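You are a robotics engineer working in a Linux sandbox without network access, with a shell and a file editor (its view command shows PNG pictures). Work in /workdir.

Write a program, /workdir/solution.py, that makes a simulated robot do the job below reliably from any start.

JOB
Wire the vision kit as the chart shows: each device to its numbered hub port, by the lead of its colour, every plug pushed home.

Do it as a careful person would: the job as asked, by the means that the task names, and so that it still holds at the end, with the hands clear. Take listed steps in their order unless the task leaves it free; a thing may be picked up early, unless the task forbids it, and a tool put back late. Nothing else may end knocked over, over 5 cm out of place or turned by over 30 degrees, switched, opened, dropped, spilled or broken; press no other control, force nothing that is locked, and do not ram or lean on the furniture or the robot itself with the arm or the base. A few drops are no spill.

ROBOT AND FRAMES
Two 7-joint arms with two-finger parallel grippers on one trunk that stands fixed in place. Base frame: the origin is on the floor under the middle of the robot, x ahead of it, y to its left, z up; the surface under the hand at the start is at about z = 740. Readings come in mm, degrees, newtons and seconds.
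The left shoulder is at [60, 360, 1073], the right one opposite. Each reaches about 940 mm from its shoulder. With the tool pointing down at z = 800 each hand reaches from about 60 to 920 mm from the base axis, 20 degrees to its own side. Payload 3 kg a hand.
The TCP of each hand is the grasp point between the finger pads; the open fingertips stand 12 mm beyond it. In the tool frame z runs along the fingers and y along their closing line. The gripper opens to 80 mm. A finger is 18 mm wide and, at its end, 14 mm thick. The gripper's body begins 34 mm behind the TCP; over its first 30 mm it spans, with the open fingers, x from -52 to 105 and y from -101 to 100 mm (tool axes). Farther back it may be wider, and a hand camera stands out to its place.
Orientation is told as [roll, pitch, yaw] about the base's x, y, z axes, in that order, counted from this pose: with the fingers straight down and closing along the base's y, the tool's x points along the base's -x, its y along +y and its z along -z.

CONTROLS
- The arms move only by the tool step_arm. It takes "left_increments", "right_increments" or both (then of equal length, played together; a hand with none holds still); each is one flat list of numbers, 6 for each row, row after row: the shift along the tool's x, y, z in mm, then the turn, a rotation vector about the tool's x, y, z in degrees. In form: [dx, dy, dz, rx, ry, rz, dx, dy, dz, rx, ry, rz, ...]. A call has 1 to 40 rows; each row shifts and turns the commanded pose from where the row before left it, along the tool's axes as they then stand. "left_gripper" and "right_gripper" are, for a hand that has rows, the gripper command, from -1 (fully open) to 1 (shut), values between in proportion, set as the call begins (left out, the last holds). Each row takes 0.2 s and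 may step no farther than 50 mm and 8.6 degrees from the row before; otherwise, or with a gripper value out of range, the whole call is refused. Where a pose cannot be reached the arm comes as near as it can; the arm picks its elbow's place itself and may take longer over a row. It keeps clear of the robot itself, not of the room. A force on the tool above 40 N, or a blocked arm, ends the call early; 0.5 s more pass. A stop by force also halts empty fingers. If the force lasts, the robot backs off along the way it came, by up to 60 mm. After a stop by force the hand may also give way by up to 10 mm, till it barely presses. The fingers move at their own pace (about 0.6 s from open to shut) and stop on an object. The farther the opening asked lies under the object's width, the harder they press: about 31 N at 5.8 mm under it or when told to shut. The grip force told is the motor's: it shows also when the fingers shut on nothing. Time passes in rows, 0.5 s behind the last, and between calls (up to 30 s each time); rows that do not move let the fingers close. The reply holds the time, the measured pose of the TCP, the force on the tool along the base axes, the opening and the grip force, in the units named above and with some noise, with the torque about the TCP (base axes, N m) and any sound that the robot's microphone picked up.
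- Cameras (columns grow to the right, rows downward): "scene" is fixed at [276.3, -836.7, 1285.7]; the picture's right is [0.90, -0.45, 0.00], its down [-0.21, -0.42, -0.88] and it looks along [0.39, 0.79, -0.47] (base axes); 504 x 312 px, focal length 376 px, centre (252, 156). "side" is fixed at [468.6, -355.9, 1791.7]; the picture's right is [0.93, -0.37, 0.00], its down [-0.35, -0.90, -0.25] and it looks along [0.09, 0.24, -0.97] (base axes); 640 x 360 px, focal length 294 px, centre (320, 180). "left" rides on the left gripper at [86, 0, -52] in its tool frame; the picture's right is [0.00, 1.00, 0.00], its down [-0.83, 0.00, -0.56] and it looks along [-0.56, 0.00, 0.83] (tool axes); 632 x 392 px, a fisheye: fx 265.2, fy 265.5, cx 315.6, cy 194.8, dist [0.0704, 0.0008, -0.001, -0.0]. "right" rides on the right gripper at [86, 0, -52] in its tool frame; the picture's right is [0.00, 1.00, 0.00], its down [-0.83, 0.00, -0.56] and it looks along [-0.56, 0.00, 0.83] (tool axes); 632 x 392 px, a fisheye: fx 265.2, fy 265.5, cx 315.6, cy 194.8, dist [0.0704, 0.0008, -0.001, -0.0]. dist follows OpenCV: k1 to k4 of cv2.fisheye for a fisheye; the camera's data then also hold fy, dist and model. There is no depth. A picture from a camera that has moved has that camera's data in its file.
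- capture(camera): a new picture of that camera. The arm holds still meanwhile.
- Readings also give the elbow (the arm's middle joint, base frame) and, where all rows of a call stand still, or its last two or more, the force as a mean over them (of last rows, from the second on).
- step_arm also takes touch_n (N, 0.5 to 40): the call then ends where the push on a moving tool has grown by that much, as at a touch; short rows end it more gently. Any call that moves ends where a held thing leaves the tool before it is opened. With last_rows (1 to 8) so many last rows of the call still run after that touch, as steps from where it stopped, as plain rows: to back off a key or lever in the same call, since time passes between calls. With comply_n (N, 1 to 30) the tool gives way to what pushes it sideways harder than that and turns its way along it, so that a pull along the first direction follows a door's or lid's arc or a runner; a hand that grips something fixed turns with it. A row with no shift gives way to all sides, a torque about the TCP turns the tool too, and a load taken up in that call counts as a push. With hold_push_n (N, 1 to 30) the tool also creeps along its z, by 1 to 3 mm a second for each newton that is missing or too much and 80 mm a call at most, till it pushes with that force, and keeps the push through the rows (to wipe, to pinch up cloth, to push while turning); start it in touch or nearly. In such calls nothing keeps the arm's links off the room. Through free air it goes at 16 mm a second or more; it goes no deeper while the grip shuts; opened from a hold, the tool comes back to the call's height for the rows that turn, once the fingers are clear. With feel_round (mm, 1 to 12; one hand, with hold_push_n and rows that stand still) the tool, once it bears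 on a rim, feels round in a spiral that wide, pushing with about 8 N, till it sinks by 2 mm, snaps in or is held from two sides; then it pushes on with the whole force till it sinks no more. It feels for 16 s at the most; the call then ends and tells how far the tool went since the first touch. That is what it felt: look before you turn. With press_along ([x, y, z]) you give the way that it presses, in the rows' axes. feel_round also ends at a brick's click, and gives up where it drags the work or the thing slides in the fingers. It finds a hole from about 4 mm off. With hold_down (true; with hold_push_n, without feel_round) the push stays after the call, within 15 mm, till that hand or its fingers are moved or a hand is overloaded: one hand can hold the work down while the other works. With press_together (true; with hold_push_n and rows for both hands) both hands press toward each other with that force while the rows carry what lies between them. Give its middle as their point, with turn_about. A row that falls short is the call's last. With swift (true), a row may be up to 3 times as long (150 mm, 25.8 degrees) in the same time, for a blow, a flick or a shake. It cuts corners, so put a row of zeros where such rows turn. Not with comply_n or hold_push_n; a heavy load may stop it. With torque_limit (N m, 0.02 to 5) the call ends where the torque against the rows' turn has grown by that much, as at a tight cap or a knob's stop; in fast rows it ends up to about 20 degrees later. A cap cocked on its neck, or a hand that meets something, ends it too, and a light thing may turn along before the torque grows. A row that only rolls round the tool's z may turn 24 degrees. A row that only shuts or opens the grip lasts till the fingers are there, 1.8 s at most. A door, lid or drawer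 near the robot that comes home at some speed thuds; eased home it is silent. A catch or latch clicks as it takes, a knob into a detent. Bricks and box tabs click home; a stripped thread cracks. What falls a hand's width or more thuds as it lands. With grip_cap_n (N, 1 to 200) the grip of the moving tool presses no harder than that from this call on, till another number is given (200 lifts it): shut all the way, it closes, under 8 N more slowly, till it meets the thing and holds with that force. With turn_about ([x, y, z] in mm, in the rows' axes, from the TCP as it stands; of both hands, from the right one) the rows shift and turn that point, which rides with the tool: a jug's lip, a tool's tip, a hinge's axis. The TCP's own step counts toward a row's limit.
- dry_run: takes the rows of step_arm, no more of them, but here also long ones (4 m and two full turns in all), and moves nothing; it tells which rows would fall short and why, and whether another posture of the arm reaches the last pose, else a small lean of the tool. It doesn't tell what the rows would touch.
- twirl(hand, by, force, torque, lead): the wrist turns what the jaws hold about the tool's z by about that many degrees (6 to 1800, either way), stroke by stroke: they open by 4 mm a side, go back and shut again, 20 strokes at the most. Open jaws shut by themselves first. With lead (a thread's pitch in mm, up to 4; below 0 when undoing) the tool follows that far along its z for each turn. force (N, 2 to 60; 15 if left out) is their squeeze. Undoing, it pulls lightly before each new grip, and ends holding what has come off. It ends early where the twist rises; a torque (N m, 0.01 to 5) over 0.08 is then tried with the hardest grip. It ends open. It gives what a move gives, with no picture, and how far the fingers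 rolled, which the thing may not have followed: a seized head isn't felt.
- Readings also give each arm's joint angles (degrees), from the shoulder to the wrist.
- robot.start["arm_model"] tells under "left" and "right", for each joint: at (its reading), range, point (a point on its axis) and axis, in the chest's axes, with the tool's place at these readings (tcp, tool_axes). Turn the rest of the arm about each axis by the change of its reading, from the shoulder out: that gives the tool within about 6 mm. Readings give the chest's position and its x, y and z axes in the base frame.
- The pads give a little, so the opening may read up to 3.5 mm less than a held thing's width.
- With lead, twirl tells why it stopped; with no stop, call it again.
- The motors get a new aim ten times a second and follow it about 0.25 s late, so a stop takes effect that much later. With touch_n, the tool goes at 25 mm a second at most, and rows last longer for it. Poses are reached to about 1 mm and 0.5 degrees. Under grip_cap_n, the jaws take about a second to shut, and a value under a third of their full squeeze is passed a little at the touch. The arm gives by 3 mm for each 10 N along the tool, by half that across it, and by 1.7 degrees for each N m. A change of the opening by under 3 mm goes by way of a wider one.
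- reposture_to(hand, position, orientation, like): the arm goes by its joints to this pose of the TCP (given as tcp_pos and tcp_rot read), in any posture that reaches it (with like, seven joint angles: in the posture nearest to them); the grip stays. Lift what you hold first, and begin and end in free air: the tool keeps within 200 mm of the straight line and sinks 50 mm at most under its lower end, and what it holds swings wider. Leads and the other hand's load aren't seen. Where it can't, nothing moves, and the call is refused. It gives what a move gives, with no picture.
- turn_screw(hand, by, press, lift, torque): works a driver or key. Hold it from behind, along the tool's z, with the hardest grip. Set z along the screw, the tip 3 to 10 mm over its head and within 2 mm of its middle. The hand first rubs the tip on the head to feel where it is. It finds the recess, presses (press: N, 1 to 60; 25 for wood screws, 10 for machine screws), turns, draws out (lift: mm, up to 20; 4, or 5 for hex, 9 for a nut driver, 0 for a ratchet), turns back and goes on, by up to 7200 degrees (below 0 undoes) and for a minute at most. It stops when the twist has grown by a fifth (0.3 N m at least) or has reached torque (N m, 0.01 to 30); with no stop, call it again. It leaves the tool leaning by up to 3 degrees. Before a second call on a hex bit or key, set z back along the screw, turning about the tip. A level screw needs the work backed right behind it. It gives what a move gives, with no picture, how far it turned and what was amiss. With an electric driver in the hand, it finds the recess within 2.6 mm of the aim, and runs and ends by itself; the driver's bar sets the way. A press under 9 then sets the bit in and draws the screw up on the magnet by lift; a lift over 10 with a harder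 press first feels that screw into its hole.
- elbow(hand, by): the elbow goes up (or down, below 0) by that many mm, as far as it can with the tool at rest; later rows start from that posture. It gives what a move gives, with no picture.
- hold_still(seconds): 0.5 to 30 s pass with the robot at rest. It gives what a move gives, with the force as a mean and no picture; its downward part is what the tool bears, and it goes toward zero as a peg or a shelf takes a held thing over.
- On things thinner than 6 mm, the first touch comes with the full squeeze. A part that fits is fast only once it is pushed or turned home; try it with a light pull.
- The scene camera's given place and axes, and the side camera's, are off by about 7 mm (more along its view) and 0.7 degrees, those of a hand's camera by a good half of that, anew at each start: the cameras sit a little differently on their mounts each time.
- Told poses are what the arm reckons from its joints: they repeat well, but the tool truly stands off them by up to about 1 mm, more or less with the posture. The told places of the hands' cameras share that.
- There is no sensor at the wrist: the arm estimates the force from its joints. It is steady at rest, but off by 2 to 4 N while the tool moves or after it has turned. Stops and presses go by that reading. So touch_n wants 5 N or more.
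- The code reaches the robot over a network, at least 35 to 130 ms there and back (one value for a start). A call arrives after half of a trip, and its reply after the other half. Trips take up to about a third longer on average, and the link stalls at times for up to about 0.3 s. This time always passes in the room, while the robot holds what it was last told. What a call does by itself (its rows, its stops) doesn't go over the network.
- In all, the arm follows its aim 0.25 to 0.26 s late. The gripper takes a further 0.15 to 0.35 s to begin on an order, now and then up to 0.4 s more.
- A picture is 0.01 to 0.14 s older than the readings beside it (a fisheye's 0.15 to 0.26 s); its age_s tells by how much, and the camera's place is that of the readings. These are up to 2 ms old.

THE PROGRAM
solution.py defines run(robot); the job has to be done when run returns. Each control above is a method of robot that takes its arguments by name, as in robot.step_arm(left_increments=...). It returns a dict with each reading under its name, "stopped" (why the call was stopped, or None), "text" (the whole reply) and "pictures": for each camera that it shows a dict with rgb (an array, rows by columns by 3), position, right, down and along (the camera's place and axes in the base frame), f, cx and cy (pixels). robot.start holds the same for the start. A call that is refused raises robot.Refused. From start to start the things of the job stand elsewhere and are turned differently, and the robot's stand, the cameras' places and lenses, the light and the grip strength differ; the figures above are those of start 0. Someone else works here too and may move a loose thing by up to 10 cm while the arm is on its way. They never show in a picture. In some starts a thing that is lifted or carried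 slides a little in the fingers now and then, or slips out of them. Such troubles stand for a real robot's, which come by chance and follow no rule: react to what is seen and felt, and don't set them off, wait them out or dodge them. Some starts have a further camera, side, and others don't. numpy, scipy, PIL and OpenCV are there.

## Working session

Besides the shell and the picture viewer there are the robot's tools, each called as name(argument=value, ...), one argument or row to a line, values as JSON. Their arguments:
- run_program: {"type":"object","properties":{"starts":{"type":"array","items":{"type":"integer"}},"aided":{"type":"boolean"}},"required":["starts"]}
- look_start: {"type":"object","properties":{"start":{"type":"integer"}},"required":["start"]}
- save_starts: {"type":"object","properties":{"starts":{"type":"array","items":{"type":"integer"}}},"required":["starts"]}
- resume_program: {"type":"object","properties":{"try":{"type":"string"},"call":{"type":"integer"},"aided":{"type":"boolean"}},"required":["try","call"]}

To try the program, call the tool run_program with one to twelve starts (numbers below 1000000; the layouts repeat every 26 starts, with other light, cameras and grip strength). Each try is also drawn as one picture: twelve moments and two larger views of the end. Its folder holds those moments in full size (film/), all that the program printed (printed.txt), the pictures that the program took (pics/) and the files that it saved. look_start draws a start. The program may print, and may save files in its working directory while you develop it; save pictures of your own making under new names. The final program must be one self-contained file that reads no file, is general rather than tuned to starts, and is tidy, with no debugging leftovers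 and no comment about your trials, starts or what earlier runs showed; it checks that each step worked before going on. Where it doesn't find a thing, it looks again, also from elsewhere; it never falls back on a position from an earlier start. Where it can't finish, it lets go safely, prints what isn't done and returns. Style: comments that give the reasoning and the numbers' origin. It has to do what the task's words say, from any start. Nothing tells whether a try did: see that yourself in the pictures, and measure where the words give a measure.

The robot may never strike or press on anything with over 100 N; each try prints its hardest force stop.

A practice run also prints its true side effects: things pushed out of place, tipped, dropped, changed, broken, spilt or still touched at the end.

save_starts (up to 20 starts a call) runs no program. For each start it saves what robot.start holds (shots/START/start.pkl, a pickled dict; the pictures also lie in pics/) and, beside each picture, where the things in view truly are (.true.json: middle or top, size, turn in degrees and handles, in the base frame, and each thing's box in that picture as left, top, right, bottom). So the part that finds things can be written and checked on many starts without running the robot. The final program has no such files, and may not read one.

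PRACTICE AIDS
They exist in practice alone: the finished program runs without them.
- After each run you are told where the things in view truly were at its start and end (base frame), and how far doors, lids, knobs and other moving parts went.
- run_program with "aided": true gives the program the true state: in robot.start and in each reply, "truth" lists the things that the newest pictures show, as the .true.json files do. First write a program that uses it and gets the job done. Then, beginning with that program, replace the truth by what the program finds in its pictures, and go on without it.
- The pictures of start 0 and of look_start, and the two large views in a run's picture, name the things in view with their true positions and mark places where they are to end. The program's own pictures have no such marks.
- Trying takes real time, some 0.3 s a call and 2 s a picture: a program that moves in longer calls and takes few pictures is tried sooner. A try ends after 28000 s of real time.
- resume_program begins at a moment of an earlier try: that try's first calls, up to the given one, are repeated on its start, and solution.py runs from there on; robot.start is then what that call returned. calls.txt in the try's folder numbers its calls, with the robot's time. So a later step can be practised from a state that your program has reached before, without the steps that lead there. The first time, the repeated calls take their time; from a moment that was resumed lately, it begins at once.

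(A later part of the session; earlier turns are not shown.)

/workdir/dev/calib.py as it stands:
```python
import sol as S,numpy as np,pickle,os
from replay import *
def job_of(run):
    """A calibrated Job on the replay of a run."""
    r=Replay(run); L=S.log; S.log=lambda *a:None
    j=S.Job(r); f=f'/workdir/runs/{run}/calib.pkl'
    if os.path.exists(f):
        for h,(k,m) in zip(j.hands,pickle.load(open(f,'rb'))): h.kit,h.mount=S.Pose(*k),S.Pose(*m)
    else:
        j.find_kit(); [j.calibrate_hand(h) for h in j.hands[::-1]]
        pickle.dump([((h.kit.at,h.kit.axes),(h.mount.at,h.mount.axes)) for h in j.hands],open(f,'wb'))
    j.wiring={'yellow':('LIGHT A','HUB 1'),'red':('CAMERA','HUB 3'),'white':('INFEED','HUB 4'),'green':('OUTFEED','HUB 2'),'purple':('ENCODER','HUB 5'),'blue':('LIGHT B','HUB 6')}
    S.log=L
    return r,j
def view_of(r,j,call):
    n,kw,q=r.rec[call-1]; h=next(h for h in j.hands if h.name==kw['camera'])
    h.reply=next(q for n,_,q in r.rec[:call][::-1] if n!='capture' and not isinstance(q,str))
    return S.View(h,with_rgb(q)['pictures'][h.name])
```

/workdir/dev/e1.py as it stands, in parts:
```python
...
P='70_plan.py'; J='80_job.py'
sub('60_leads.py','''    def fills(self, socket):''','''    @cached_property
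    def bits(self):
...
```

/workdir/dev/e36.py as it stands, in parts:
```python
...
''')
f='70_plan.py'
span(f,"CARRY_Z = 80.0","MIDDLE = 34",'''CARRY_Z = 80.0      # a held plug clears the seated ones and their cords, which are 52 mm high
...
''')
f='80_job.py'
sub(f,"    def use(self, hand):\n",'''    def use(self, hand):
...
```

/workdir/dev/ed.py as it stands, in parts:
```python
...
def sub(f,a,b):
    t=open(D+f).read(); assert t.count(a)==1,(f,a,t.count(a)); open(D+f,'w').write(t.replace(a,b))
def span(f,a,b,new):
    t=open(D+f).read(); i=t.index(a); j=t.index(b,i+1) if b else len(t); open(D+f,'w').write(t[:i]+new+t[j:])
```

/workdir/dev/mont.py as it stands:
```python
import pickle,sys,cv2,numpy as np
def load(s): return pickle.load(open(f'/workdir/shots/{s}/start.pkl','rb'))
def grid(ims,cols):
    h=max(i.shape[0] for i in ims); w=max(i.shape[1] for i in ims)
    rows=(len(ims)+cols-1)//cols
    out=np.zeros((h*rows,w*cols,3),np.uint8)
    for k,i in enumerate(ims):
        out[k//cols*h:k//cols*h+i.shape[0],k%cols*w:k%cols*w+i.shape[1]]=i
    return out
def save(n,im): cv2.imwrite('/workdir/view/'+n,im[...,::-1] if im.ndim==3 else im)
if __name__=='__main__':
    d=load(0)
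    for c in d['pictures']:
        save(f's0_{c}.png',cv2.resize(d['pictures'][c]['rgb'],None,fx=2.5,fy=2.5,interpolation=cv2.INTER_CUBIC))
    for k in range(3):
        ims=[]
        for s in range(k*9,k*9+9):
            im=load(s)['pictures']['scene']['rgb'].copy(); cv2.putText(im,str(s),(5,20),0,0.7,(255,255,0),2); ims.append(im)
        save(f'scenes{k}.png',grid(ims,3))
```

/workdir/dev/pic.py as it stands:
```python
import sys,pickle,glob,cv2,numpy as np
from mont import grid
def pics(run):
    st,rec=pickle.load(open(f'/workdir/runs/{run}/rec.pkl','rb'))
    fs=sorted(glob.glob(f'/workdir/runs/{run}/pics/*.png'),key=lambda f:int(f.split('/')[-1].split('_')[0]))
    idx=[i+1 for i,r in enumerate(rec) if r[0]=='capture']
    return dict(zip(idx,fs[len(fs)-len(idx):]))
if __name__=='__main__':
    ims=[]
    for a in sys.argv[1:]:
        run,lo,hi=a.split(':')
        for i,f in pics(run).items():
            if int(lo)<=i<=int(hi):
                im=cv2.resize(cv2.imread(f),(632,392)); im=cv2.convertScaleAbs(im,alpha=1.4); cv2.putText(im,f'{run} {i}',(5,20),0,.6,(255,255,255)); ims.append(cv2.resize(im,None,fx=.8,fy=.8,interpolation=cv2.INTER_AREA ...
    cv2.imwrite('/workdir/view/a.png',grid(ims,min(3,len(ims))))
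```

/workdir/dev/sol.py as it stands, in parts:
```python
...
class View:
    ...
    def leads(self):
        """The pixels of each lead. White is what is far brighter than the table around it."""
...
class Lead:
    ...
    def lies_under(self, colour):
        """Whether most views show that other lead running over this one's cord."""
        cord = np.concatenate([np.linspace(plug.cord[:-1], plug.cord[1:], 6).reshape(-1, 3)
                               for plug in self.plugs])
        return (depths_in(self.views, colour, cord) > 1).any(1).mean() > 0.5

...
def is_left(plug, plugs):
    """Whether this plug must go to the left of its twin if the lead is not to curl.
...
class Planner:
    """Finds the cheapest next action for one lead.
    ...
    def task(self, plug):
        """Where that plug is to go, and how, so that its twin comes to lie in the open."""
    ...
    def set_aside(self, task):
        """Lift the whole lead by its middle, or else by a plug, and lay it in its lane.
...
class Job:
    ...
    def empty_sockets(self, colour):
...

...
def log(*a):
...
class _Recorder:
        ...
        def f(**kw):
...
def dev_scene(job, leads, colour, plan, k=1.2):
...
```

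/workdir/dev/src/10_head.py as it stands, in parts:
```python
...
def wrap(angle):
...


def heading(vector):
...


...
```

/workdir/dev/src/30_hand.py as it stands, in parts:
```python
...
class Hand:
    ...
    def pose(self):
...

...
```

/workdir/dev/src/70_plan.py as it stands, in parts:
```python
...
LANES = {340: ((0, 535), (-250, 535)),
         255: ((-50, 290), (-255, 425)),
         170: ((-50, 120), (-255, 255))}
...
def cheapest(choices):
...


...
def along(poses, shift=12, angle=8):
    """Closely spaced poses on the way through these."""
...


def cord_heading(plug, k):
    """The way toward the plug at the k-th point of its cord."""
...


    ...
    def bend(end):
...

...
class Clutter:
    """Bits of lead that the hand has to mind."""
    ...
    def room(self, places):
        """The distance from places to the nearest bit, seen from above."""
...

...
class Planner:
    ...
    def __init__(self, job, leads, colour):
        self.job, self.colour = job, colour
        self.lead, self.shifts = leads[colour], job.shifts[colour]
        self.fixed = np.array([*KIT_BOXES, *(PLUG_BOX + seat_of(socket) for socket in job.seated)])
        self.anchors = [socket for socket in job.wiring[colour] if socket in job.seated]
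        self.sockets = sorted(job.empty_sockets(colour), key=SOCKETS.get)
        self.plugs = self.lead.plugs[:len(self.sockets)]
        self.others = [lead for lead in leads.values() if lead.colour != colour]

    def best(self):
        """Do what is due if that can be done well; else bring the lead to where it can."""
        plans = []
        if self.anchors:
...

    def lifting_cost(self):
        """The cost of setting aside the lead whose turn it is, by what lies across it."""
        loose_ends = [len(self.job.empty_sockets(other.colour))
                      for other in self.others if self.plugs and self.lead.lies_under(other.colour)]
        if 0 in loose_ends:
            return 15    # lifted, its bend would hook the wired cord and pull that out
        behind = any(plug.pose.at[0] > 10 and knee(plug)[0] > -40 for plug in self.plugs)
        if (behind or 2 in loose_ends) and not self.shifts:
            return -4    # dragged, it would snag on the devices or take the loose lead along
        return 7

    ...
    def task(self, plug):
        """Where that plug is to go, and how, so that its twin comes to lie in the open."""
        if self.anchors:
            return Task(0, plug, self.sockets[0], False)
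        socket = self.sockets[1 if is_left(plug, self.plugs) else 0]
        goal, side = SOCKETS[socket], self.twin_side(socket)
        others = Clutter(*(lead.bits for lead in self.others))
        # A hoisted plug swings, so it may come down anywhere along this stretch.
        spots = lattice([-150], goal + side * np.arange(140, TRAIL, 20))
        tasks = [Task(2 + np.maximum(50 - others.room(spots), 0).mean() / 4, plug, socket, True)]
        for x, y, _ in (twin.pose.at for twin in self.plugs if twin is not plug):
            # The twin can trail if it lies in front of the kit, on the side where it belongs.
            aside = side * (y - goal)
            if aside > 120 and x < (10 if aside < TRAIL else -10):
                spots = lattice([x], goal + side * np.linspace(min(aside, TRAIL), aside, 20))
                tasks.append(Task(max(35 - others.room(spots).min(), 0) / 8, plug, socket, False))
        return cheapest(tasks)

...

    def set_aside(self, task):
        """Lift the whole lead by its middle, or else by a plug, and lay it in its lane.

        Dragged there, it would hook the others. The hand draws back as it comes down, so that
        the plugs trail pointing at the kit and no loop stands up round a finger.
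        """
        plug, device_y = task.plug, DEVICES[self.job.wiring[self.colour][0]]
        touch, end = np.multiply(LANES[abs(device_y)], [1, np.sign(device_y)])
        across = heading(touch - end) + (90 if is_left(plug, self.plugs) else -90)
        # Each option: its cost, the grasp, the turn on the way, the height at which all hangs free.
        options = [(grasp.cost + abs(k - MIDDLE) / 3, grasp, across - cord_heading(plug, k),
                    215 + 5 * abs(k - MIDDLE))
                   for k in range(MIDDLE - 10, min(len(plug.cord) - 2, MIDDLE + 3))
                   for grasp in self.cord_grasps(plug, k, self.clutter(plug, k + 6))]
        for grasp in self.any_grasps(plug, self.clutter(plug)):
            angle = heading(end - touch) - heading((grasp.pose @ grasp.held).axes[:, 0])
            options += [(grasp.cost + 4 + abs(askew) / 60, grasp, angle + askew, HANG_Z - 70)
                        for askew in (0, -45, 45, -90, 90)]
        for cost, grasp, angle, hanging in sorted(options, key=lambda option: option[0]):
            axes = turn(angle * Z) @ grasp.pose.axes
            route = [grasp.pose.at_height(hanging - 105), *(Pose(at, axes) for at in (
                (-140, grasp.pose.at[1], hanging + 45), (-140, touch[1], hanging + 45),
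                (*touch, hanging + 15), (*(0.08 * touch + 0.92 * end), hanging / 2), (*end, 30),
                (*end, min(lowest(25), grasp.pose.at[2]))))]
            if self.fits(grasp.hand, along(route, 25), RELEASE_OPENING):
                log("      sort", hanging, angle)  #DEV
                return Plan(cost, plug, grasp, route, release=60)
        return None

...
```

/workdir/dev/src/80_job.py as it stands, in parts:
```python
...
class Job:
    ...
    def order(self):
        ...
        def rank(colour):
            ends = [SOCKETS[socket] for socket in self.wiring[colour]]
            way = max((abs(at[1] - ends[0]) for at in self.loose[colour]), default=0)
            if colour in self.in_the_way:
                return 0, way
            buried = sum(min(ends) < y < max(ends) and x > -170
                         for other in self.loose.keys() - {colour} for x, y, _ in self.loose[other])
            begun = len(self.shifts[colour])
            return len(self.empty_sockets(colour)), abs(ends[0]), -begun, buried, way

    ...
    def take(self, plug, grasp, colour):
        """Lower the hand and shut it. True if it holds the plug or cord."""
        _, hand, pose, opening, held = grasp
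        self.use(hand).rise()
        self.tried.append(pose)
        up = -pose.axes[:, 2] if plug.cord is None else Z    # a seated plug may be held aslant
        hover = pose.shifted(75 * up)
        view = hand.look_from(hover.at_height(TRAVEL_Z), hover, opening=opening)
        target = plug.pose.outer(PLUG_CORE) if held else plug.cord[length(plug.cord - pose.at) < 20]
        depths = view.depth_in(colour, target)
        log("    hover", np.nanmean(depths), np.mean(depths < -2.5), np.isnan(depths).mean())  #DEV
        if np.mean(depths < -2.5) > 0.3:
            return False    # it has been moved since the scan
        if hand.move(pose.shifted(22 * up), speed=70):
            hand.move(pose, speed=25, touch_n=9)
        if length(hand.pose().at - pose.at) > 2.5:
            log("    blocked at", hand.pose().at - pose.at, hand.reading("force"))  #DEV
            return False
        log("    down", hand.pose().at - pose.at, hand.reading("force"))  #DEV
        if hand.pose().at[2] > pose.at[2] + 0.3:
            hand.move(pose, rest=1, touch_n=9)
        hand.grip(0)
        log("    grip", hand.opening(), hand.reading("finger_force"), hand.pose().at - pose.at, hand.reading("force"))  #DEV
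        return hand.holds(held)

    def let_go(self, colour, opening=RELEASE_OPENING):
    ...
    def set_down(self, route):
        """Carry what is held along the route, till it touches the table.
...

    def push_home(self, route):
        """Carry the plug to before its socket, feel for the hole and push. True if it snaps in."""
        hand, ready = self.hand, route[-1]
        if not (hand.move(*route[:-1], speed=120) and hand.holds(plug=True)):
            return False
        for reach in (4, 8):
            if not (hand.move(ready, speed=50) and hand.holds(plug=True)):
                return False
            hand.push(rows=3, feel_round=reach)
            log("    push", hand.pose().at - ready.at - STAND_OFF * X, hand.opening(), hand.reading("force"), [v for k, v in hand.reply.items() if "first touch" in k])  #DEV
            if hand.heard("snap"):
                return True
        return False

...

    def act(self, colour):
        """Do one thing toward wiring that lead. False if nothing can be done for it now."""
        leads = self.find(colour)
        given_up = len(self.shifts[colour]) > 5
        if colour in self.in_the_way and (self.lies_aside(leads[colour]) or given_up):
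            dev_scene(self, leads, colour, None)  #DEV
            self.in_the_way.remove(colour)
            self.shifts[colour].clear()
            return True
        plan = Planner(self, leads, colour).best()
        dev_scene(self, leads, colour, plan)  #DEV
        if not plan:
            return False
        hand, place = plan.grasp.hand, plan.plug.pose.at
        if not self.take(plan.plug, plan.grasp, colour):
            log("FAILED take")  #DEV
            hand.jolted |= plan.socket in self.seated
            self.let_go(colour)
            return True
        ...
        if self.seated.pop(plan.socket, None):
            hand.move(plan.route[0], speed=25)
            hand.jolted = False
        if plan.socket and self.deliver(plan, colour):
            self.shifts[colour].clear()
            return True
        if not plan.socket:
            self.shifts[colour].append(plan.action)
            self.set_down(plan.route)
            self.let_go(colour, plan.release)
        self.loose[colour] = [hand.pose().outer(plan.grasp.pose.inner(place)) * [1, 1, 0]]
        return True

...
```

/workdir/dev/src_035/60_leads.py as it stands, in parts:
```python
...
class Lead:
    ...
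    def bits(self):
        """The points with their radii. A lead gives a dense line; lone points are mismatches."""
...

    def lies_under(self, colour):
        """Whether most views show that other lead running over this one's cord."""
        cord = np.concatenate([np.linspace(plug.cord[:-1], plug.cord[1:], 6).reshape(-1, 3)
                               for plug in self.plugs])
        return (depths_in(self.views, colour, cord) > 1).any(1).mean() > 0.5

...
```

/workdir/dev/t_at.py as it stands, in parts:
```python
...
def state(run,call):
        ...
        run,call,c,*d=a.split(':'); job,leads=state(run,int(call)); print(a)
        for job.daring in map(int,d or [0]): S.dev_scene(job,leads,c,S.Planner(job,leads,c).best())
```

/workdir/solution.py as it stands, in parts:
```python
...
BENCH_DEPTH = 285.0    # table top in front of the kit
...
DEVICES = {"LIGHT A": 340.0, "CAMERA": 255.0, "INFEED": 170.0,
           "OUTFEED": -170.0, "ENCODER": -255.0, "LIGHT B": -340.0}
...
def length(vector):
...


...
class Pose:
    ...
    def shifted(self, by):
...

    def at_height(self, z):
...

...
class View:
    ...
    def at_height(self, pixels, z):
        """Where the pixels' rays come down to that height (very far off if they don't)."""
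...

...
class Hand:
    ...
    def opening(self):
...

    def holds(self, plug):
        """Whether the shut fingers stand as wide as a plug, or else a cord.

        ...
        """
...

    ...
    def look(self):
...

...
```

View /workdir/view/acts.png

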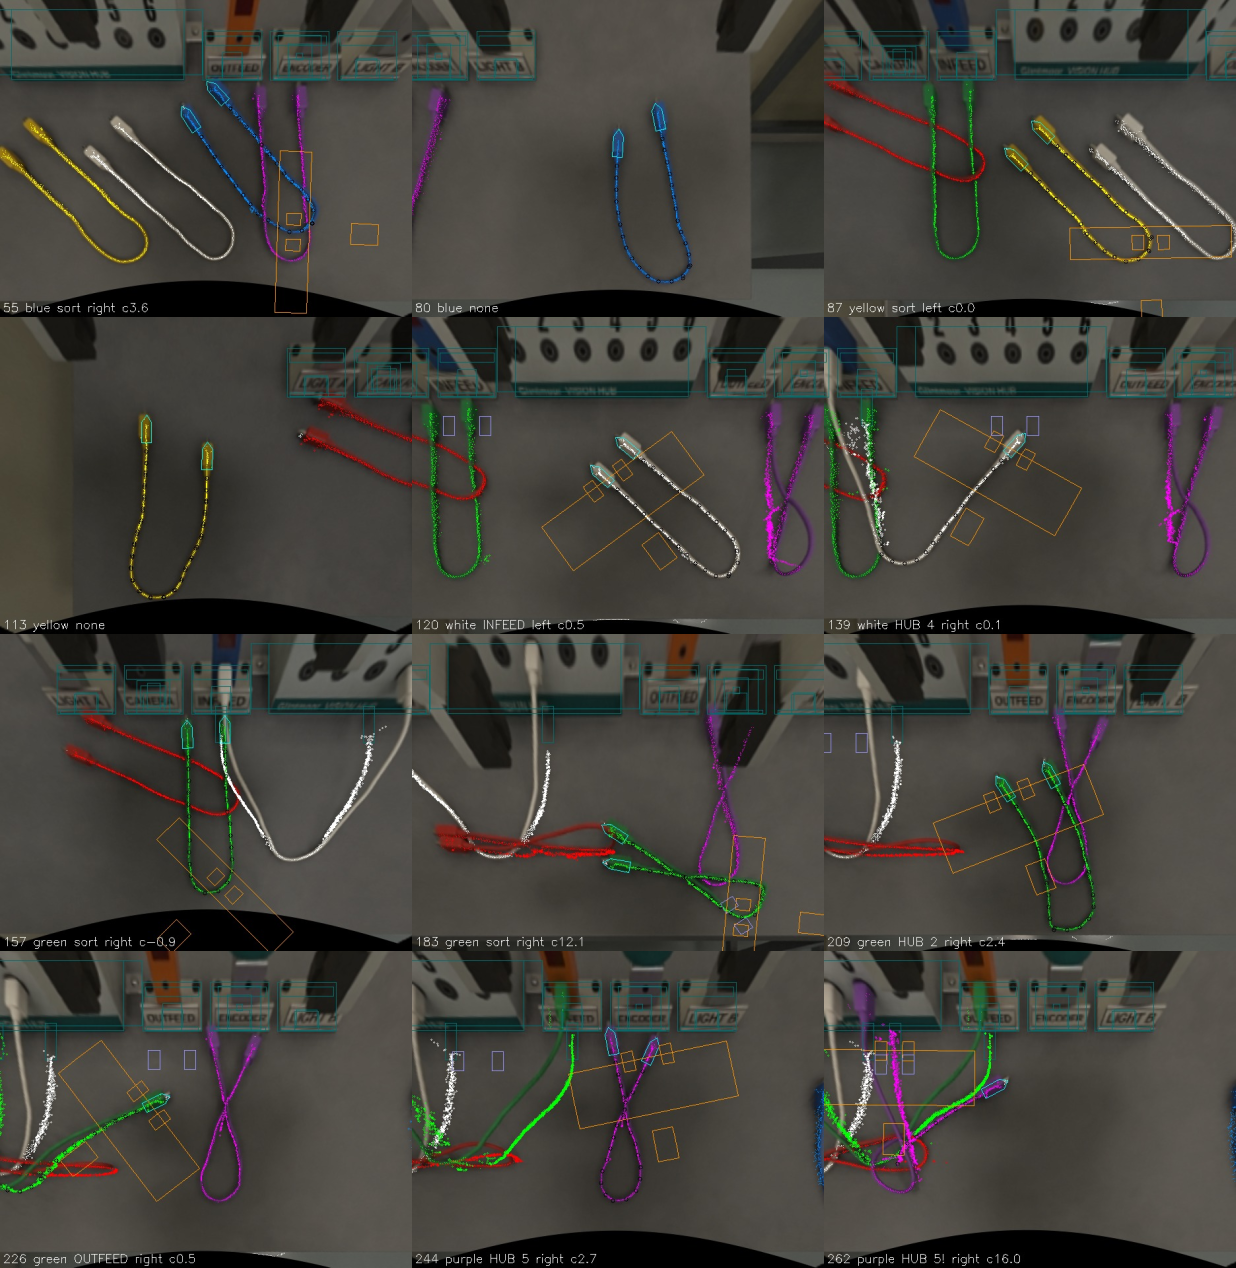

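```bash
cd /workdir/dev && python3 pic.py 036_start103172:155:155 036_start103172:304:305 036_start103172:416:432 ; ls ../runs/036_start103172/film; python3 - <<'EOF'
import cv2,numpy as np
a=cv2.imread('/workdir/view/a.png'); import glob
fs=[f for f in sorted(glob.glob('/workdir/runs/036_start103172/act_*.jpg')) if 300<int(f[-8:-4])<425]; print([f[-8:-4] for f in fs])
b=np.hstack([cv2.imread(fs[0]),cv2.imread(fs[-1])]); b=cv2.resize(b,(a.shape[1],int(b.shape[0]*a.shape[1]/b.shape[1])))
cv2.imwrite('/workdir/view/a.png',np.vstack([a,b]))
EOF
```

```text
00_0s.png
01_36s.png
02_84s.png
03_156s.png
04_219s.png
05_305s.png
06_424s.png
07_581s.png
08_773s.png
09_952s.png
10_1112s.png
11_1282s.png
['0311', '0318', '0341', '0359', '0365', '0388', '0407', '0413', '0419']
```

View /workdir/view/a.png

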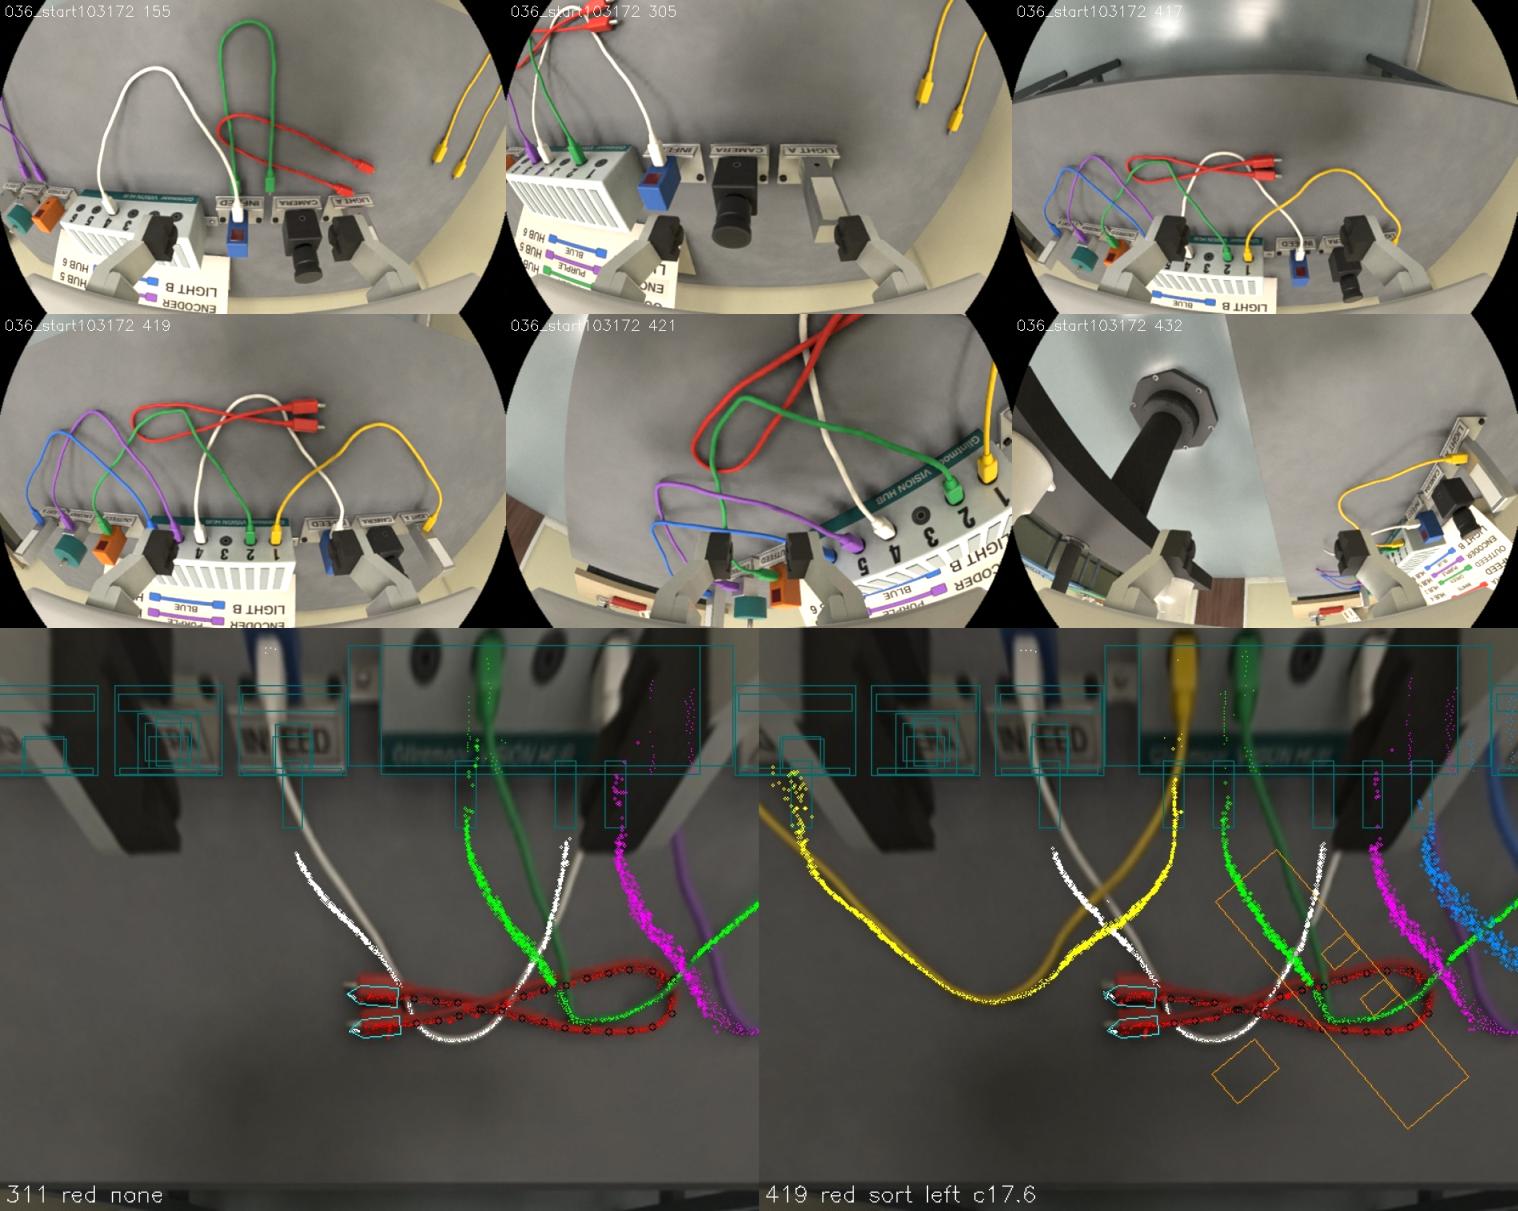

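```bash
cd /workdir/dev && cat > t_left.py <<'EOF'
import sys,numpy as np,sol as S
from t_at import state
for a in sys.argv[1:]:
    run,call,c=a.split(':'); job,leads=state(run,int(call)); P=leads[c].plugs
    for p in P:
        cord=np.vstack([p.pose.at,p.cord[:55:3]]); print(p.pose.at,S.is_left(p,P),round(S.wrap(np.diff(S.heading(np.diff(cord,axis=0)))).sum()),len(p.cord),p.cord[min(26,len(p.cord)-1)])
EOF
python3 t_left.py 036_start103172:419:red; g(){ grep -E "ACT|hover|blocked|grip|!|FAILED|LOST|push |carried|HOOK|$4 \[" ../runs/$1/log.txt | awk -F'[][ ]' -v a=$2 -v b=$3 '$2>a && $2<b' | cut -c1-190; echo; }; g 036_start781408 425 500 yellow; g 036_start167461 118 210 white; g 036_start774404 215 262 purple; g 036_start816448 220 250 purple
```

```text
[0 0s]     red [(0.84, -173, 109, 7, 95, 1), (0.82, -152, 111, 7, 86, -2)] [180, 190]
[-173.4  109.1    7.4] True -7 36 [-137.8  -41.5    8.2]
[-152.4  111.1    7.3] False 41 38 [-176.5  -41.8    3.7]
[429 722s]     yellow [(1.0, -75, 583, 7, -2, 1), (0.94, -52, 567, 7, 15, -1)] [360, 190]
[429 722s] ACT 429 yellow HUB 1 left c2.2 [-56.7 566.   16.1] yaw -21 tilt 25 open 41.12 -> [-38.5  85.   54.6] 0 z 200.0
[431 725s]     hover 3.64 0.0 0.0
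[435 731s]     grip 16.6 39.6 [-0.2 -0.3 -0.2] [ 1.6  0.1 -0.4]
[438 758s]     push [-6.1 -6.4 -0.2] 16.3 [-11.9  10.8   3.2] [[4.1, -4.8, 0.4]]
[439 759s] FAILED push
[440 764s]     carried 16.3
[452 776s]     yellow [(1.0, -130, 91, 12, 5, -2), (0.82, -100, 75, 17, 16, -6)] [145, 185]
[452 776s] ACT 452 yellow sort left c10.6 [-262.4    3.    13.4] yaw 21 tilt 0 open 18.0 -> [-250.   535.    13.4] -90 z 275.0
[454 790s]     hover 1.78 0.0 0.0
[457 794s]     grip 2.9 39.9 [0.  0.5 0.3] [ 1.3 -0.4 -0.6]
[459 804s]    ! step_arm None stopped in row 4 (left hand): the held thing left the tool; the commanded pose is now the measured one
[459 804s]     carried 0.0
[470 818s]     yellow [(0.37, -141, 374, 7, -64, 0), (0.81, -131, 354, 7, -90, -1), (0.11, -143, 383, 7, 108, 0), (-0.01, -143, 385, 7, 108, 0), (0.8, -131, 354, 7, -90, 0)] [205]
[476 825s]     yellow [(0.83, -132, 354, 7, -90, -2), (0.78, -147, 380, 7, -74, 0), (-0.04, -143, 382, 7, 107, -2)] [205, 200]
[476 825s] ACT 476 yellow sort left c12.4 [-148.6  541.7   54.7] yaw -90 tilt 0 open 18.0 -> [-250.   535.    16.1] 90 z 260.0
[478 833s]     hover 0.48 0.0 0.0
[481 838s]     grip 2.6 40.3 [-0.2  0.1 -0.1] [ 0.5 -0.8 -1. ]
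[483 850s]     carried 2.6
[495 867s]     yellow [(1.0, -77, 594, 9, 5, 13), (0.97, -52, 555, 7, -1, 1)] [360, 360]

[121 200s]     white [(1.0, -65, -53, 8, 40, -1), (1.0, -85, -30, 8, 56, -1)] [180, 210]
[121 200s] ACT 121 white sort right c7.8 [-196.8 -183.2   32.3] yaw 81 tilt 12 open 18.0 -> [-255.   255.    16.1] 57 z 260.0
[123 208s]     hover -4.53 0.71 0.0
[123 208s] FAILED take
[134 220s]     white [(1.0, -65, -53, 8, 41, -1), (1.0, -85, -30, 8, 56, 0)] [180, 210]
[134 220s] ACT 134 white tow right c8.2 [-164.5 -129.5   33.7] yaw 46 tilt 0 open 18.0 -> [-214.8 -107.3   33.7] 28 z 25.0
[136 228s]     hover 2.09 0.0 0.0
[139 233s]     grip 3.0 34.4 [-0.3 -0.5 -0.6] [ 1.5  2.7 -0.3]
[140 236s]     carried 3.0
[152 248s]     white [(1.0, -102, -49, 9, 32, 0), (1.0, -84, -66, 8, 27, -1), (0.48, -287, -24, 7, 91, 1)] [185, 175]
[152 248s] ACT 152 white sort right c9.7 [-232.5 -147.7   24.8] yaw 49 tilt 12 open 26.75 -> [-255.   255.    16.1] 32 z 285.0
[154 255s]     hover -5.26 0.71 0.0
[154 255s] FAILED take
[165 267s]     white [(1.0, -84, -66, 8, 27, -1), (1.0, -101, -49, 8, 32, 0), (-0.82, -269, -101, 129, -99, -32)] [195, 190]
[165 267s] ACT 165 white tow right c11.3 [-185.1  -98.9   27.7] yaw 37 tilt 0 open 18.0 -> [-241.2   -4.3   27.7] -4 z 50.0
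[167 273s]     hover 1.81 0.0 0.0
[170 277s]     grip 2.4 34.2 [ 0.1  0.  -0.1] [-0.5 -0.8  1.8]
[171 283s]     carried 2.4
[183 296s]     white [(1.0, -139, -30, 9, -5, 0), (1.0, -135, -62, 8, -16, 0)] [130, 140]
[183 296s] ACT 183 white lay right c7.9 [-139.9  -29.5   17.6] yaw 43 tilt 25 open 46.16 -> [-72.9  -2.3  16.1] 2 z 25.0
[185 301s]     hover 3.68 0.0 0.0
[189 308s]     grip 27.9 33.6 [-0.6 -0.4 -0.6] [0.6 0.7 2.2]
[189 308s] FAILED take
[200 320s]     white [(1.0, -139, -29, 8, -2, 0), (1.0, -139, -63, 8, -17, 0)] [130, 135]
[200 320s] ACT 200 white INFEED left c7.3 [-144.1  -29.    16.8] yaw 46 tilt 25 open 46.16 -> [-38.5 170.   54.6] 0 z 200.0
[203 329s]     hover 3.8 0.0 0.0
[206 335s]     grip 12.3 32.6 [-0.3  0.1  0.1] [-0.1  0.   0.4]
[209 347s]     push [1.9 0.4 1.3] 12.0 [-3.1  0.3  0.1] [[7.9, 0.4, 1.3]]

[217 353s]     purple [(0.14, -15, -50, 45, 179, 0), (1.0, -50, -269, 6, -46, 0), (-0.54, -1, -58, 12, -117, -25)] [275]
[217 353s]     plans [(0.0, 'ENCODER', False)] [(16.0, 'HUB 5!', -51), (3.2, 'ENCODER', -268)]
[217 353s] ACT 217 purple ENCODER right c3.2 [ -53.5 -265.3   16.1] yaw 2 tilt 25 open 46.16 -> [ -38.5 -255.    54.6] 0 z 80.0
[219 356s]     hover 3.75 0.0 0.0
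[222 361s]     grip 27.7 21.1 [0.7 0.1 0.4] [ 0.4  1.7 -0.6]
[222 361s] FAILED take
[233 371s]     purple [(1.0, -51, -266, 7, -44, 0), (0.35, 7, 9, 7, 149, -16), (0.79, -13, -50, 45, -5, 2)] [360]
[233 371s]     plans [(0.0, 'ENCODER', False)] [(16.0, 'HUB 5!', -51), (6.5, 'ENCODER', -265), (7.3, 'tow', -265)]
[233 371s] ACT 233 purple ENCODER right c6.5 [ -54.4 -262.    16.1] yaw 4 tilt 25 open 46.16 -> [ -38.5 -255.    54.6] 0 z 80.0
[235 376s]     hover 3.72 0.0 0.0
[238 381s]     grip 27.7 20.1 [-0.2 -0.2  0.4] [-1.7 -1.8  0.1]
[238 381s] FAILED take
[249 391s]     purple [(0.96, -52, -263, 7, -43, 0), (0.78, -13, -50, 45, -5, 2)] [360]
[249 391s]     plans [(0.0, 'ENCODER', False)] [(16.0, 'HUB 5!', -51), (5.2, 'ENCODER', -262)]
[249 391s] ACT 249 purple ENCODER right c5.2 [ -56.9 -257.8   16.2] yaw -7 tilt 28 open 41.12 -> [ -40.5 -255.    54.7] 0 z 80.0
[251 394s]     hover 3.67 0.0 0.0
[255 400s]     grip 12.3 20.8 [ 0.1 -0.3 -0.3] [ 0.7  0.1 -1.8]
[258 408s]     push [-3.3  1.   0.3] 12.3 [-2.   1.7 -2.8] [[6.0, 0.1, 0.3]]

[223 370s]     purple [(0.33, -20, -50, 45, 179, -1), (1.0, -43, -261, 7, -43, 0)] [360]
[223 370s]     plans [(0.0, 'ENCODER', False)] [(16.0, 'HUB 5!', -51), (3.0, 'ENCODER', -261)]
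[223 370s] ACT 223 purple ENCODER right c3.0 [ -46.7 -257.7   16.1] yaw 5 tilt 25 open 46.16 -> [ -38.5 -255.    54.6] 0 z 80.0
[225 373s]     hover 3.67 0.0 0.0
[228 378s]     grip 12.1 36.0 [-0.6 -0.8 -0.2] [-1.  -0.4  3.1]
[231 393s]    ! step_arm None stopped in row 3 (right hand): it sank and bears again, or is held from two sides; the commanded pose is now the measured one
[231 393s]     push [ 9.3 -0.3  0.5] 12.1 [-1.3 -0.3  1.9] [[3.5, 0.1, 0.3]]
[233 406s]    ! step_arm None stopped in row 3 (right hand): it sank and bears again, or is held from two sides; the commanded pose is now the measured one
[233 406s]     push [ 9.4 -0.3  0.4] 12.1 [-4.  -1.3  1. ] [[3.6, 0.0, 0.3]]
[233 406s] FAILED push
[234 411s]     carried 12.1
[246 427s]     purple [(0.96, -110, -256, 7, -55, 0), (0.82, -12, -50, 45, -3, 3)] [360]
[246 427s]     plans [(0.0, 'ENCODER', False)] [(16.0, 'HUB 5!', -51), (0.9, 'ENCODER', -256)]
[246 427s] ACT 246 purple ENCODER right c0.9 [-114.9 -249.5   16.1] yaw -43 tilt 25 open 31.04 -> [ -38.5 -255.    54.6] 0 z 80.0
[248 431s]     hover 2.96 0.0 0.0
```

```bash
cd /workdir/dev && cat > s_cover.py <<'EOF'
import sys,re,numpy as np,sol as S
from t_at import state
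S._LOG=open('/dev/null','w')
for run in sys.argv[1:]:
    t=open(f'/workdir/runs/{run}/log.txt').read(); seen=set(); out=[]
    for m in re.finditer(r'ACT (\d+) (\w+) (.*?) (left|right)',t):
        if m[2] in seen: continue
        seen.add(m[2]); job,leads=state(run,int(m[1])); L=leads[m[2]]
        if not L.plugs: continue
        under=[c[0] for c in job.wiring if len(job.empty_sockets(c))==2 and c!=m[2] and L.lies_under(c)]
        over=[c[0] for c in job.wiring if under and c[0] in under and leads[c].plugs and leads[c].lies_under(m[2])]
        if under: out.append(f'{m[1]}:{m[2][0]}<{"".join(under)}'+(' also over '+''.join(over) if over else ''))
    print(int(run[9:])%26,run,*out,flush=True)
EOF
cd ../runs; A=$(ls -d 034_* 036_*[0-4]); B=$(ls -d 035_* 036_*[5-9]); cd ../dev; python3 s_cover.py $A > /tmp/uA.txt 2>&1 & python3 s_cover.py $B > /tmp/uB.txt 2>&1; wait; sort -n /tmp/uA.txt /tmp/uB.txt | grep '<'; cd ../runs; cat 03[1-6]_*/log.txt | awk '/ACT/{for(i=1;i<=NF;i++) if($i=="open") o=$(i+1); p=($0~/ (tow|sort) /)?0:1} / grip /{if(p){n[o]++; if($4>14.5||$4<10.5) f[o]++}; p=0} END{for(o in n) print o,n[o],f[o]}' | sort -n
```

```text
0 035_start770718 55:b<p
4 035_start589502 55:b<p also over p 156:g<r
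4 036_start103172 55:b<p also over p 157:g<r
4 036_start781408 55:b<p also over p 157:g<r
6 035_start506720 55:b<p also over p
6 036_start345234 55:b<p also over p
8 035_start622396 55:b<p
8 036_start515952 55:b<p
13 035_start455195 217:p<b
14 035_start582310 55:b<p
19 034_start306897 75:y<w
20 036_start630468 55:b<p 82:y<w
20 036_start774404 55:b<p 87:y<w
25 034_start241383 87:y<g 112:w<g also over g
20.0 34 
25.04 22 
26.0 249 2
30.08 21 
31.04 473 3
35.12 12 
36.08 72 
40.16 3 
41.12 48 1
46.16 26 3
```

```bash
cd /workdir/dev && cat > t_aside.py <<'EOF'
import sys,numpy as np,sol as S
from t_at import state
for a in sys.argv[1:]:
    run,call,c=a.split(':'); job,leads=state(run,int(call)); print(a)
    p=S.Planner(job,leads,c)
    for pl in p.plugs: S.dev_scene(job,leads,c,p.set_aside(p.task(pl)))
EOF
python3 t_aside.py 036_start103172:157:red 036_start781408:157:red 035_start589502:156:red 036_start103172:55:purple 035_start770718:55:purple 035_start506720:55:purple 035_start622396:55:purple 035_start582310:55:purple 034_start241383:112:green| cut -c1-170; python3 - <<'EOF'
import cv2,numpy as np
from mont import grid
L=['035_start770718/act_0055','035_start506720/act_0055','035_start622396/act_0055','035_start582310/act_0055','036_start630468/act_0055','034_start241383/act_0087']
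cv2.imwrite('/workdir/view/a.png',grid([cv2.resize(cv2.imread(f'/workdir/runs/{l}.jpg'),None,fx=.7,fy=.7,interpolation=3) for l in L],3))
EOF
```

```text
036_start103172:157:red
[0 0s]     red [(0.93, -12, 325, 7, 66, 2), (0.99, -56, 345, 7, 66, 2)] [195, 185]
[0 0s]       sort 235 -18.91
[0 0s] ACT 0 red sort left c2.6 [-126.2  185.2   15. ] yaw -79 tilt 12 open 26.75 -> [-255.  425.   15.] -98 z 280.0
[0 0s] NOPLAN red
036_start781408:157:red
[0 0s]     red [(0.93, -12, 326, 7, 66, 1), (1.0, -56, 345, 6, 67, 1)] [195, 185]
[0 0s]       sort 235 -17.92
[0 0s] ACT 0 red sort left c2.6 [-125.9  185.5   15. ] yaw -80 tilt 12 open 26.75 -> [-255.  425.   15.] -98 z 280.0
[0 0s] NOPLAN red
035_start589502:156:red
[0 0s]     red [(0.93, -12, 326, 7, 66, 1), (0.99, -57, 345, 7, 67, 2)] [195, 185]
[0 0s]       sort 235 -18.34
[0 0s] ACT 0 red sort left c2.6 [-126.2  185.5   15. ] yaw -80 tilt 12 open 26.75 -> [-255.  425.   15.] -98 z 280.0
[0 0s] NOPLAN red
036_start103172:55:purple
[0 0s]     purple [(1.0, -30, -252, 7, 5, 0), (1.0, -31, -203, 7, 4, 0)] [185, 210]
[0 0s]       sort 215 -18.45
[0 0s] ACT 0 purple sort right c0.3 [-223.5 -259.9   13.4] yaw -38 tilt 0 open 18.0 -> [-255.  -425.    13.4] -57 z 260.0
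[0 0s]       sort 215 74.52
[0 0s] ACT 0 purple sort right c0.3 [-222.4 -226.    13.4] yaw 49 tilt 0 open 18.0 -> [-255.  -425.    13.4] 123 z 260.0
035_start770718:55:purple
[0 0s]     purple [(1.0, -42, -330, 6, 18, 0), (1.0, -55, -283, 7, 15, 0)] [180, 205]
[0 0s]       sort 220 -41.34
[0 0s] ACT 0 purple sort right c0.5 [-223.5 -384.2   13.4] yaw -15 tilt 0 open 18.0 -> [-255.  -425.    13.4] -57 z 265.0
[0 0s]       sort 215 57.27
[0 0s] ACT 0 purple sort right c0.3 [-236.7 -347.2   13.4] yaw 66 tilt 0 open 18.0 -> [-255.  -425.    13.4] 123 z 260.0
035_start506720:55:purple
[0 0s]     purple [(1.0, -82, -277, 7, 12, 0), (0.93, -90, -229, 7, 11, -1)] [190, 175]
[0 0s]       sort 215 -16.22
[0 0s] ACT 0 purple sort right c0.1 [-273.9 -300.4   13.4] yaw -40 tilt 0 open 18.0 -> [-255.  -425.    13.4] -57 z 260.0
[0 0s]       sort 225 84.94
[0 0s] ACT 0 purple sort right c0.8 [-270.9 -259.1   13.4] yaw 38 tilt 0 open 18.0 -> [-255.  -425.    13.4] 123 z 270.0
035_start622396:55:purple
[0 0s]     purple [(0.96, -44, -240, 7, 11, 0), (1.0, -48, -271, 6, 16, 1)] [185, 205]
[0 0s] NOPLAN purple
[0 0s]       sort 255 113.73
[0 0s] ACT 0 purple sort right c3.9 [-196.3 -256.8   13.4] yaw -35 tilt 0 open 33.75 -> [-255.  -425.    13.4] 78 z 300.0
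035_start582310:55:purple
[0 0s]     purple [(0.96, -49, -278, 7, 65, -1), (0.96, -108, -259, 7, 73, -1)] [185, 215]
[0 0s]       sort 215 -86.9
[0 0s] ACT 0 purple sort right c0.6 [-125.7 -455.7   13.4] yaw 5 tilt 0 open 26.75 -> [-255.  -425.    13.4] -82 z 260.0
[0 0s]       sort 215 0.0
[0 0s] ACT 0 purple sort right c0.2 [-157.5 -444.1   13.4] yaw -57 tilt 0 open 18.0 -> [-255.  -425.    13.4] -57 z 260.0
034_start241383:112:green
[0 0s]     green [(1.0, -123, 99, 7, 75, 0), (1.0, -190, 116, 7, 83, 0)] [200, 220]
[0 0s]       sort 215 -119.49
[0 0s] ACT 0 green sort right c0.5 [-172.9  -86.1   27.7] yaw 63 tilt 0 open 18.0 -> [-255.  -255.    16.1] -57 z 260.0
[0 0s]       sort 255 41.41
[0 0s] ACT 0 green sort right c4.1 [-207.5  -37.4   13.4] yaw -53 tilt 0 open 33.75 -> [-255.  -255.    13.4] -12 z 300.0
```

View /workdir/view/a.png

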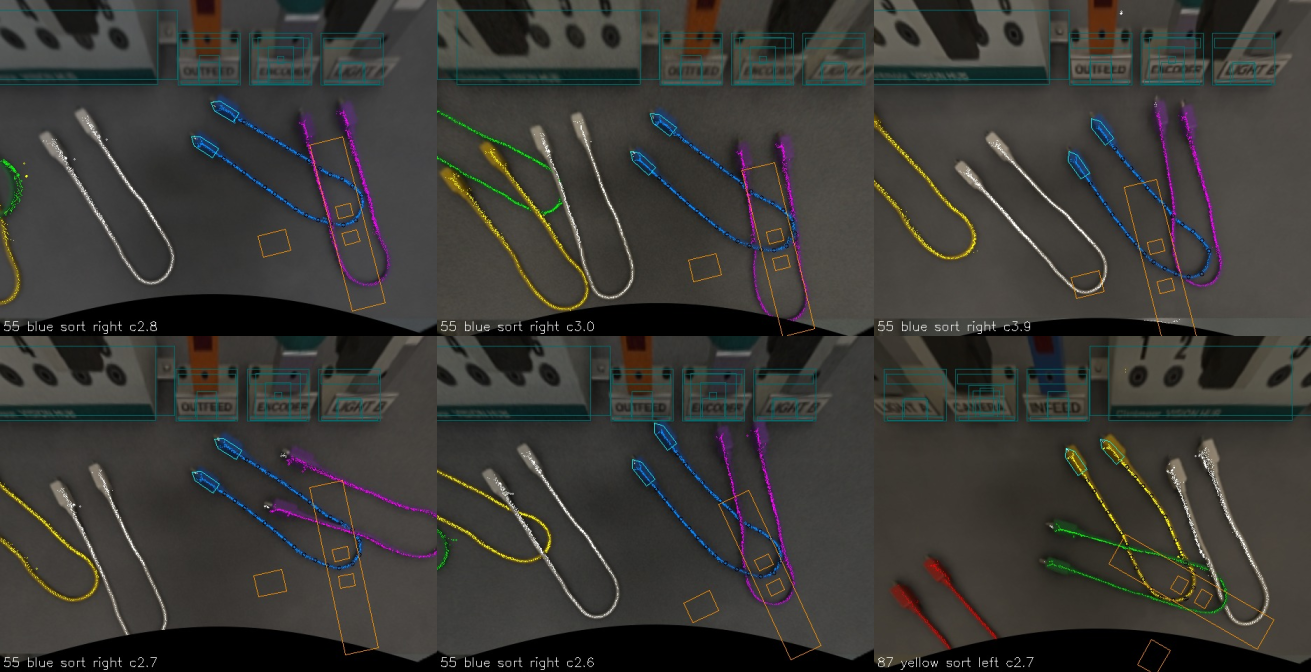

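```bash
cd /workdir/dev && cat > e37.py <<'EOF'
from ed import *
f='70_plan.py'
sub(f,'''        self.others = [lead for lead in leads.values() if lead.colour != colour]
''','''        self.others = [lead for lead in leads.values() if lead.colour != colour]
        self.other_bits = Clutter(*(lead.bits for lead in self.others))
        device_y = DEVICES[job.wiring[colour][0]]
        self.lane = np.multiply(LANES[abs(device_y)], [1, np.sign(device_y)])
''')
sub(f,'''        others = Clutter(*(lead.bits for lead in self.others))
        # A hoisted''','''        room = self.other_bits.room
        # A hoisted''')
sub(f,"50 - others.room(spots)","50 - room(spots)")
sub(f,"35 - others.room(spots)","35 - room(spots)")
sub(f,'''    def lifting_cost(self):''','''    def make_way(self):
        """The plan to set the lead aside for another, if it can be taken well and has room."""
        if self.anchors or self.shifts or self.other_bits.room(np.linspace(*self.lane)).min() < 40:
            return None
        plan = cheapest(self.set_aside(self.task(plug)) for plug in self.plugs)
        return plan._replace(action="make_way") if plan and plan.cost < 4 else None

    def lifting_cost(self):''')
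sub(f,"if self.plugs and self.lead.lies_under(other.colour)]","if self.lead.lies_under(other.colour)]")
sub(f,'''    def set_aside(self, task):''','''    def legs_heading(self, plug, k):
        """Where the legs stand out when the lead hangs by that point: to the inside of its bend."""
        around = self.lead.bits[:, :3] - plug.cord[k]
        inside, way = heading(around[length(around) < 70].sum(0)), cord_heading(plug, k)
        return way + np.copysign(90, wrap(inside - way))

    def set_aside(self, task):''')
span(f,"        plug, device_y = task.plug, DEVICES","        # Each option:","        plug, (touch, end) = task.plug, self.lane\n")
sub(f,'''grasp, across - cord_heading(plug, k),
                    215 +''','''grasp,
                    heading(touch - end) - self.legs_heading(plug, k), 215 +''')
f='60_leads.py'
sub(f,'''        cord = np.concatenate([np.linspace(plug.cord[:-1], plug.cord[1:], 6).reshape(-1, 3)
                               for plug in self.plugs])
''','''        if not self.plugs:
            return False
        cord = np.concatenate([np.linspace(plug.cord[:-1], plug.cord[1:], 6).reshape(-1, 3)
                               for plug in self.plugs])
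''')
f='80_job.py'
sub(f,"abs(ends[0]), -begun, buried, way","abs(ends[0]), buried, -begun, way")
sub(f,'''        self.tried.append(pose)
''','''        first_try = all(length(pose.at - tried.at) > 10 for tried in self.tried)
        self.tried.append(pose)
''')
sub(f,'''        return hand.holds(held)
''','''        # A grip wider than the plug's sides may have caught a cord too, so try another first.
        return hand.holds(held) and not (first_try and hand.opening() > 14.5)
''')
sub(f,'''    def push_home(self, route):''','''    def keep_on_table(self, colour):
        """Draw a lead that is held near the edge back in, unless its legs are seen on the table.

        Plugs that hang over the edge would pull it to the floor once it is let go.
        """
        held = self.hand.pose()
        if held.at[0] < 45 - BENCH_DEPTH and self.hand.opening() > 1:
            view = self.hand.look()
            x = view.at_height(np.argwhere(view.leads[colour])[:, ::-1], 0.0)[:, 0]
            log("    inward", np.sum((x > held.at[0] + 60) & (x < 0)), len(x))  #DEV
            if np.sum((x > held.at[0] + 60) & (x < 0)) < 100:
                log("FAILED edge")  #DEV
                safe = held.shifted(150 * X)
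                self.set_down([held.at_height(40), safe.at_height(40), safe])

    def push_home(self, route):''')
sub(f,'''        plan = Planner(self, leads, colour).best()
''','''        colour, plan = self.choose(leads, colour)
''')
sub(f,'''    def act(self, colour):''','''    def choose(self, leads, colour):
        """The lead to move, and how. One that lies across the due one would be taken along."""
        for other in self.wiring:
            across = other != colour and leads[colour].lies_under(other)
            if across and (plan := Planner(self, leads, other).make_way()):
                return other, plan
        return colour, Planner(self, leads, colour).best()

    def act(self, colour):''')
sub(f,'''            self.set_down(plan.route)
''','''            self.set_down(plan.route)
            self.keep_on_table(colour)
''')
sub(f,"np.nanmean(depths)","np.nansum(depths) / len(depths)")
EOF
python3 e37.py; ./build.sh final; awk 'length>100' ../solution.py; ./build.sh dev/x1.py; sed -i 's/S.dev_scene(job,leads,c,S.Planner(job,leads,c).best())/S.dev_scene(job,leads,*job.choose(leads,c))/' t_at.py;  python3 t_at.py 036_start103172:157:green 036_start103172:419:red:60 036_start103172:55:blue 035_start582310:55:blue 034_start241383:87:yellow 034_start241383:112:white 036_start630468:82:yellow 035_start455195:217:purple | grep -E "^0|ACT|NOPLAN" | cut -c1-170; python3 nums.py 4 4 4 21 25 0 6 14 20 3 13 19
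```

```text
036_start103172:157:green
[0 0s] ACT 0 red sort left c2.6 [-126.2  185.2   15. ] yaw -79 tilt 12 open 26.75 -> [-255.  425.   15.] -98 z 280.0
036_start103172:419:red:60
[0 0s] ACT 0 red lay left c19.8 [-173.3  108.6   13.8] yaw -37 tilt 0 open 46.16 -> [-111.8  211.8   13.4] -94 z 50.0
036_start103172:55:blue
[0 0s] ACT 0 purple sort right c0.3 [-222.4 -226.    13.4] yaw 49 tilt 0 open 18.0 -> [-255.  -425.    13.4] 123 z 260.0
035_start582310:55:blue
[0 0s] ACT 0 blue sort right c-1.3 [-175.2 -333.2   13.4] yaw -78 tilt 0 open 18.0 -> [-250.  -535.    13.4] -90 z 260.0
034_start241383:87:yellow
[0 0s] ACT 0 green sort right c2.2 [-228.5  -12.5   13.4] yaw 99 tilt 0 open 18.0 -> [-255.  -255.    13.4] 123 z 265.0
034_start241383:112:white
[0 0s] ACT 0 green sort right c0.5 [-172.9  -86.1   27.7] yaw 63 tilt 0 open 18.0 -> [-255.  -255.    16.1] -57 z 260.0
036_start630468:82:yellow
[0 0s] ACT 0 yellow sort left c-0.7 [-167.3  -37.    13.4] yaw -54 tilt 0 open 26.75 -> [-250.   535.    13.4] -65 z 265.0
035_start455195:217:purple
[0 0s] ACT 0 blue sort right c0.0 [-238.1 -569.5   13.4] yaw -22 tilt 0 open 18.0 -> [-250.  -535.    13.4] -90 z 260.0
[315670, 597796, 55488, 217719, 502241, 85150, 646002, 821094, 634056, 294635, 656149, 563751]
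```

```bash
cd /workdir/dev && python3 t_at.py 036_start103172:419:red:15 | grep -E "^0|ACT|NOPLAN" | cut -c1-170
```

```text
036_start103172:419:red:15
[0 0s] NOPLAN red
```

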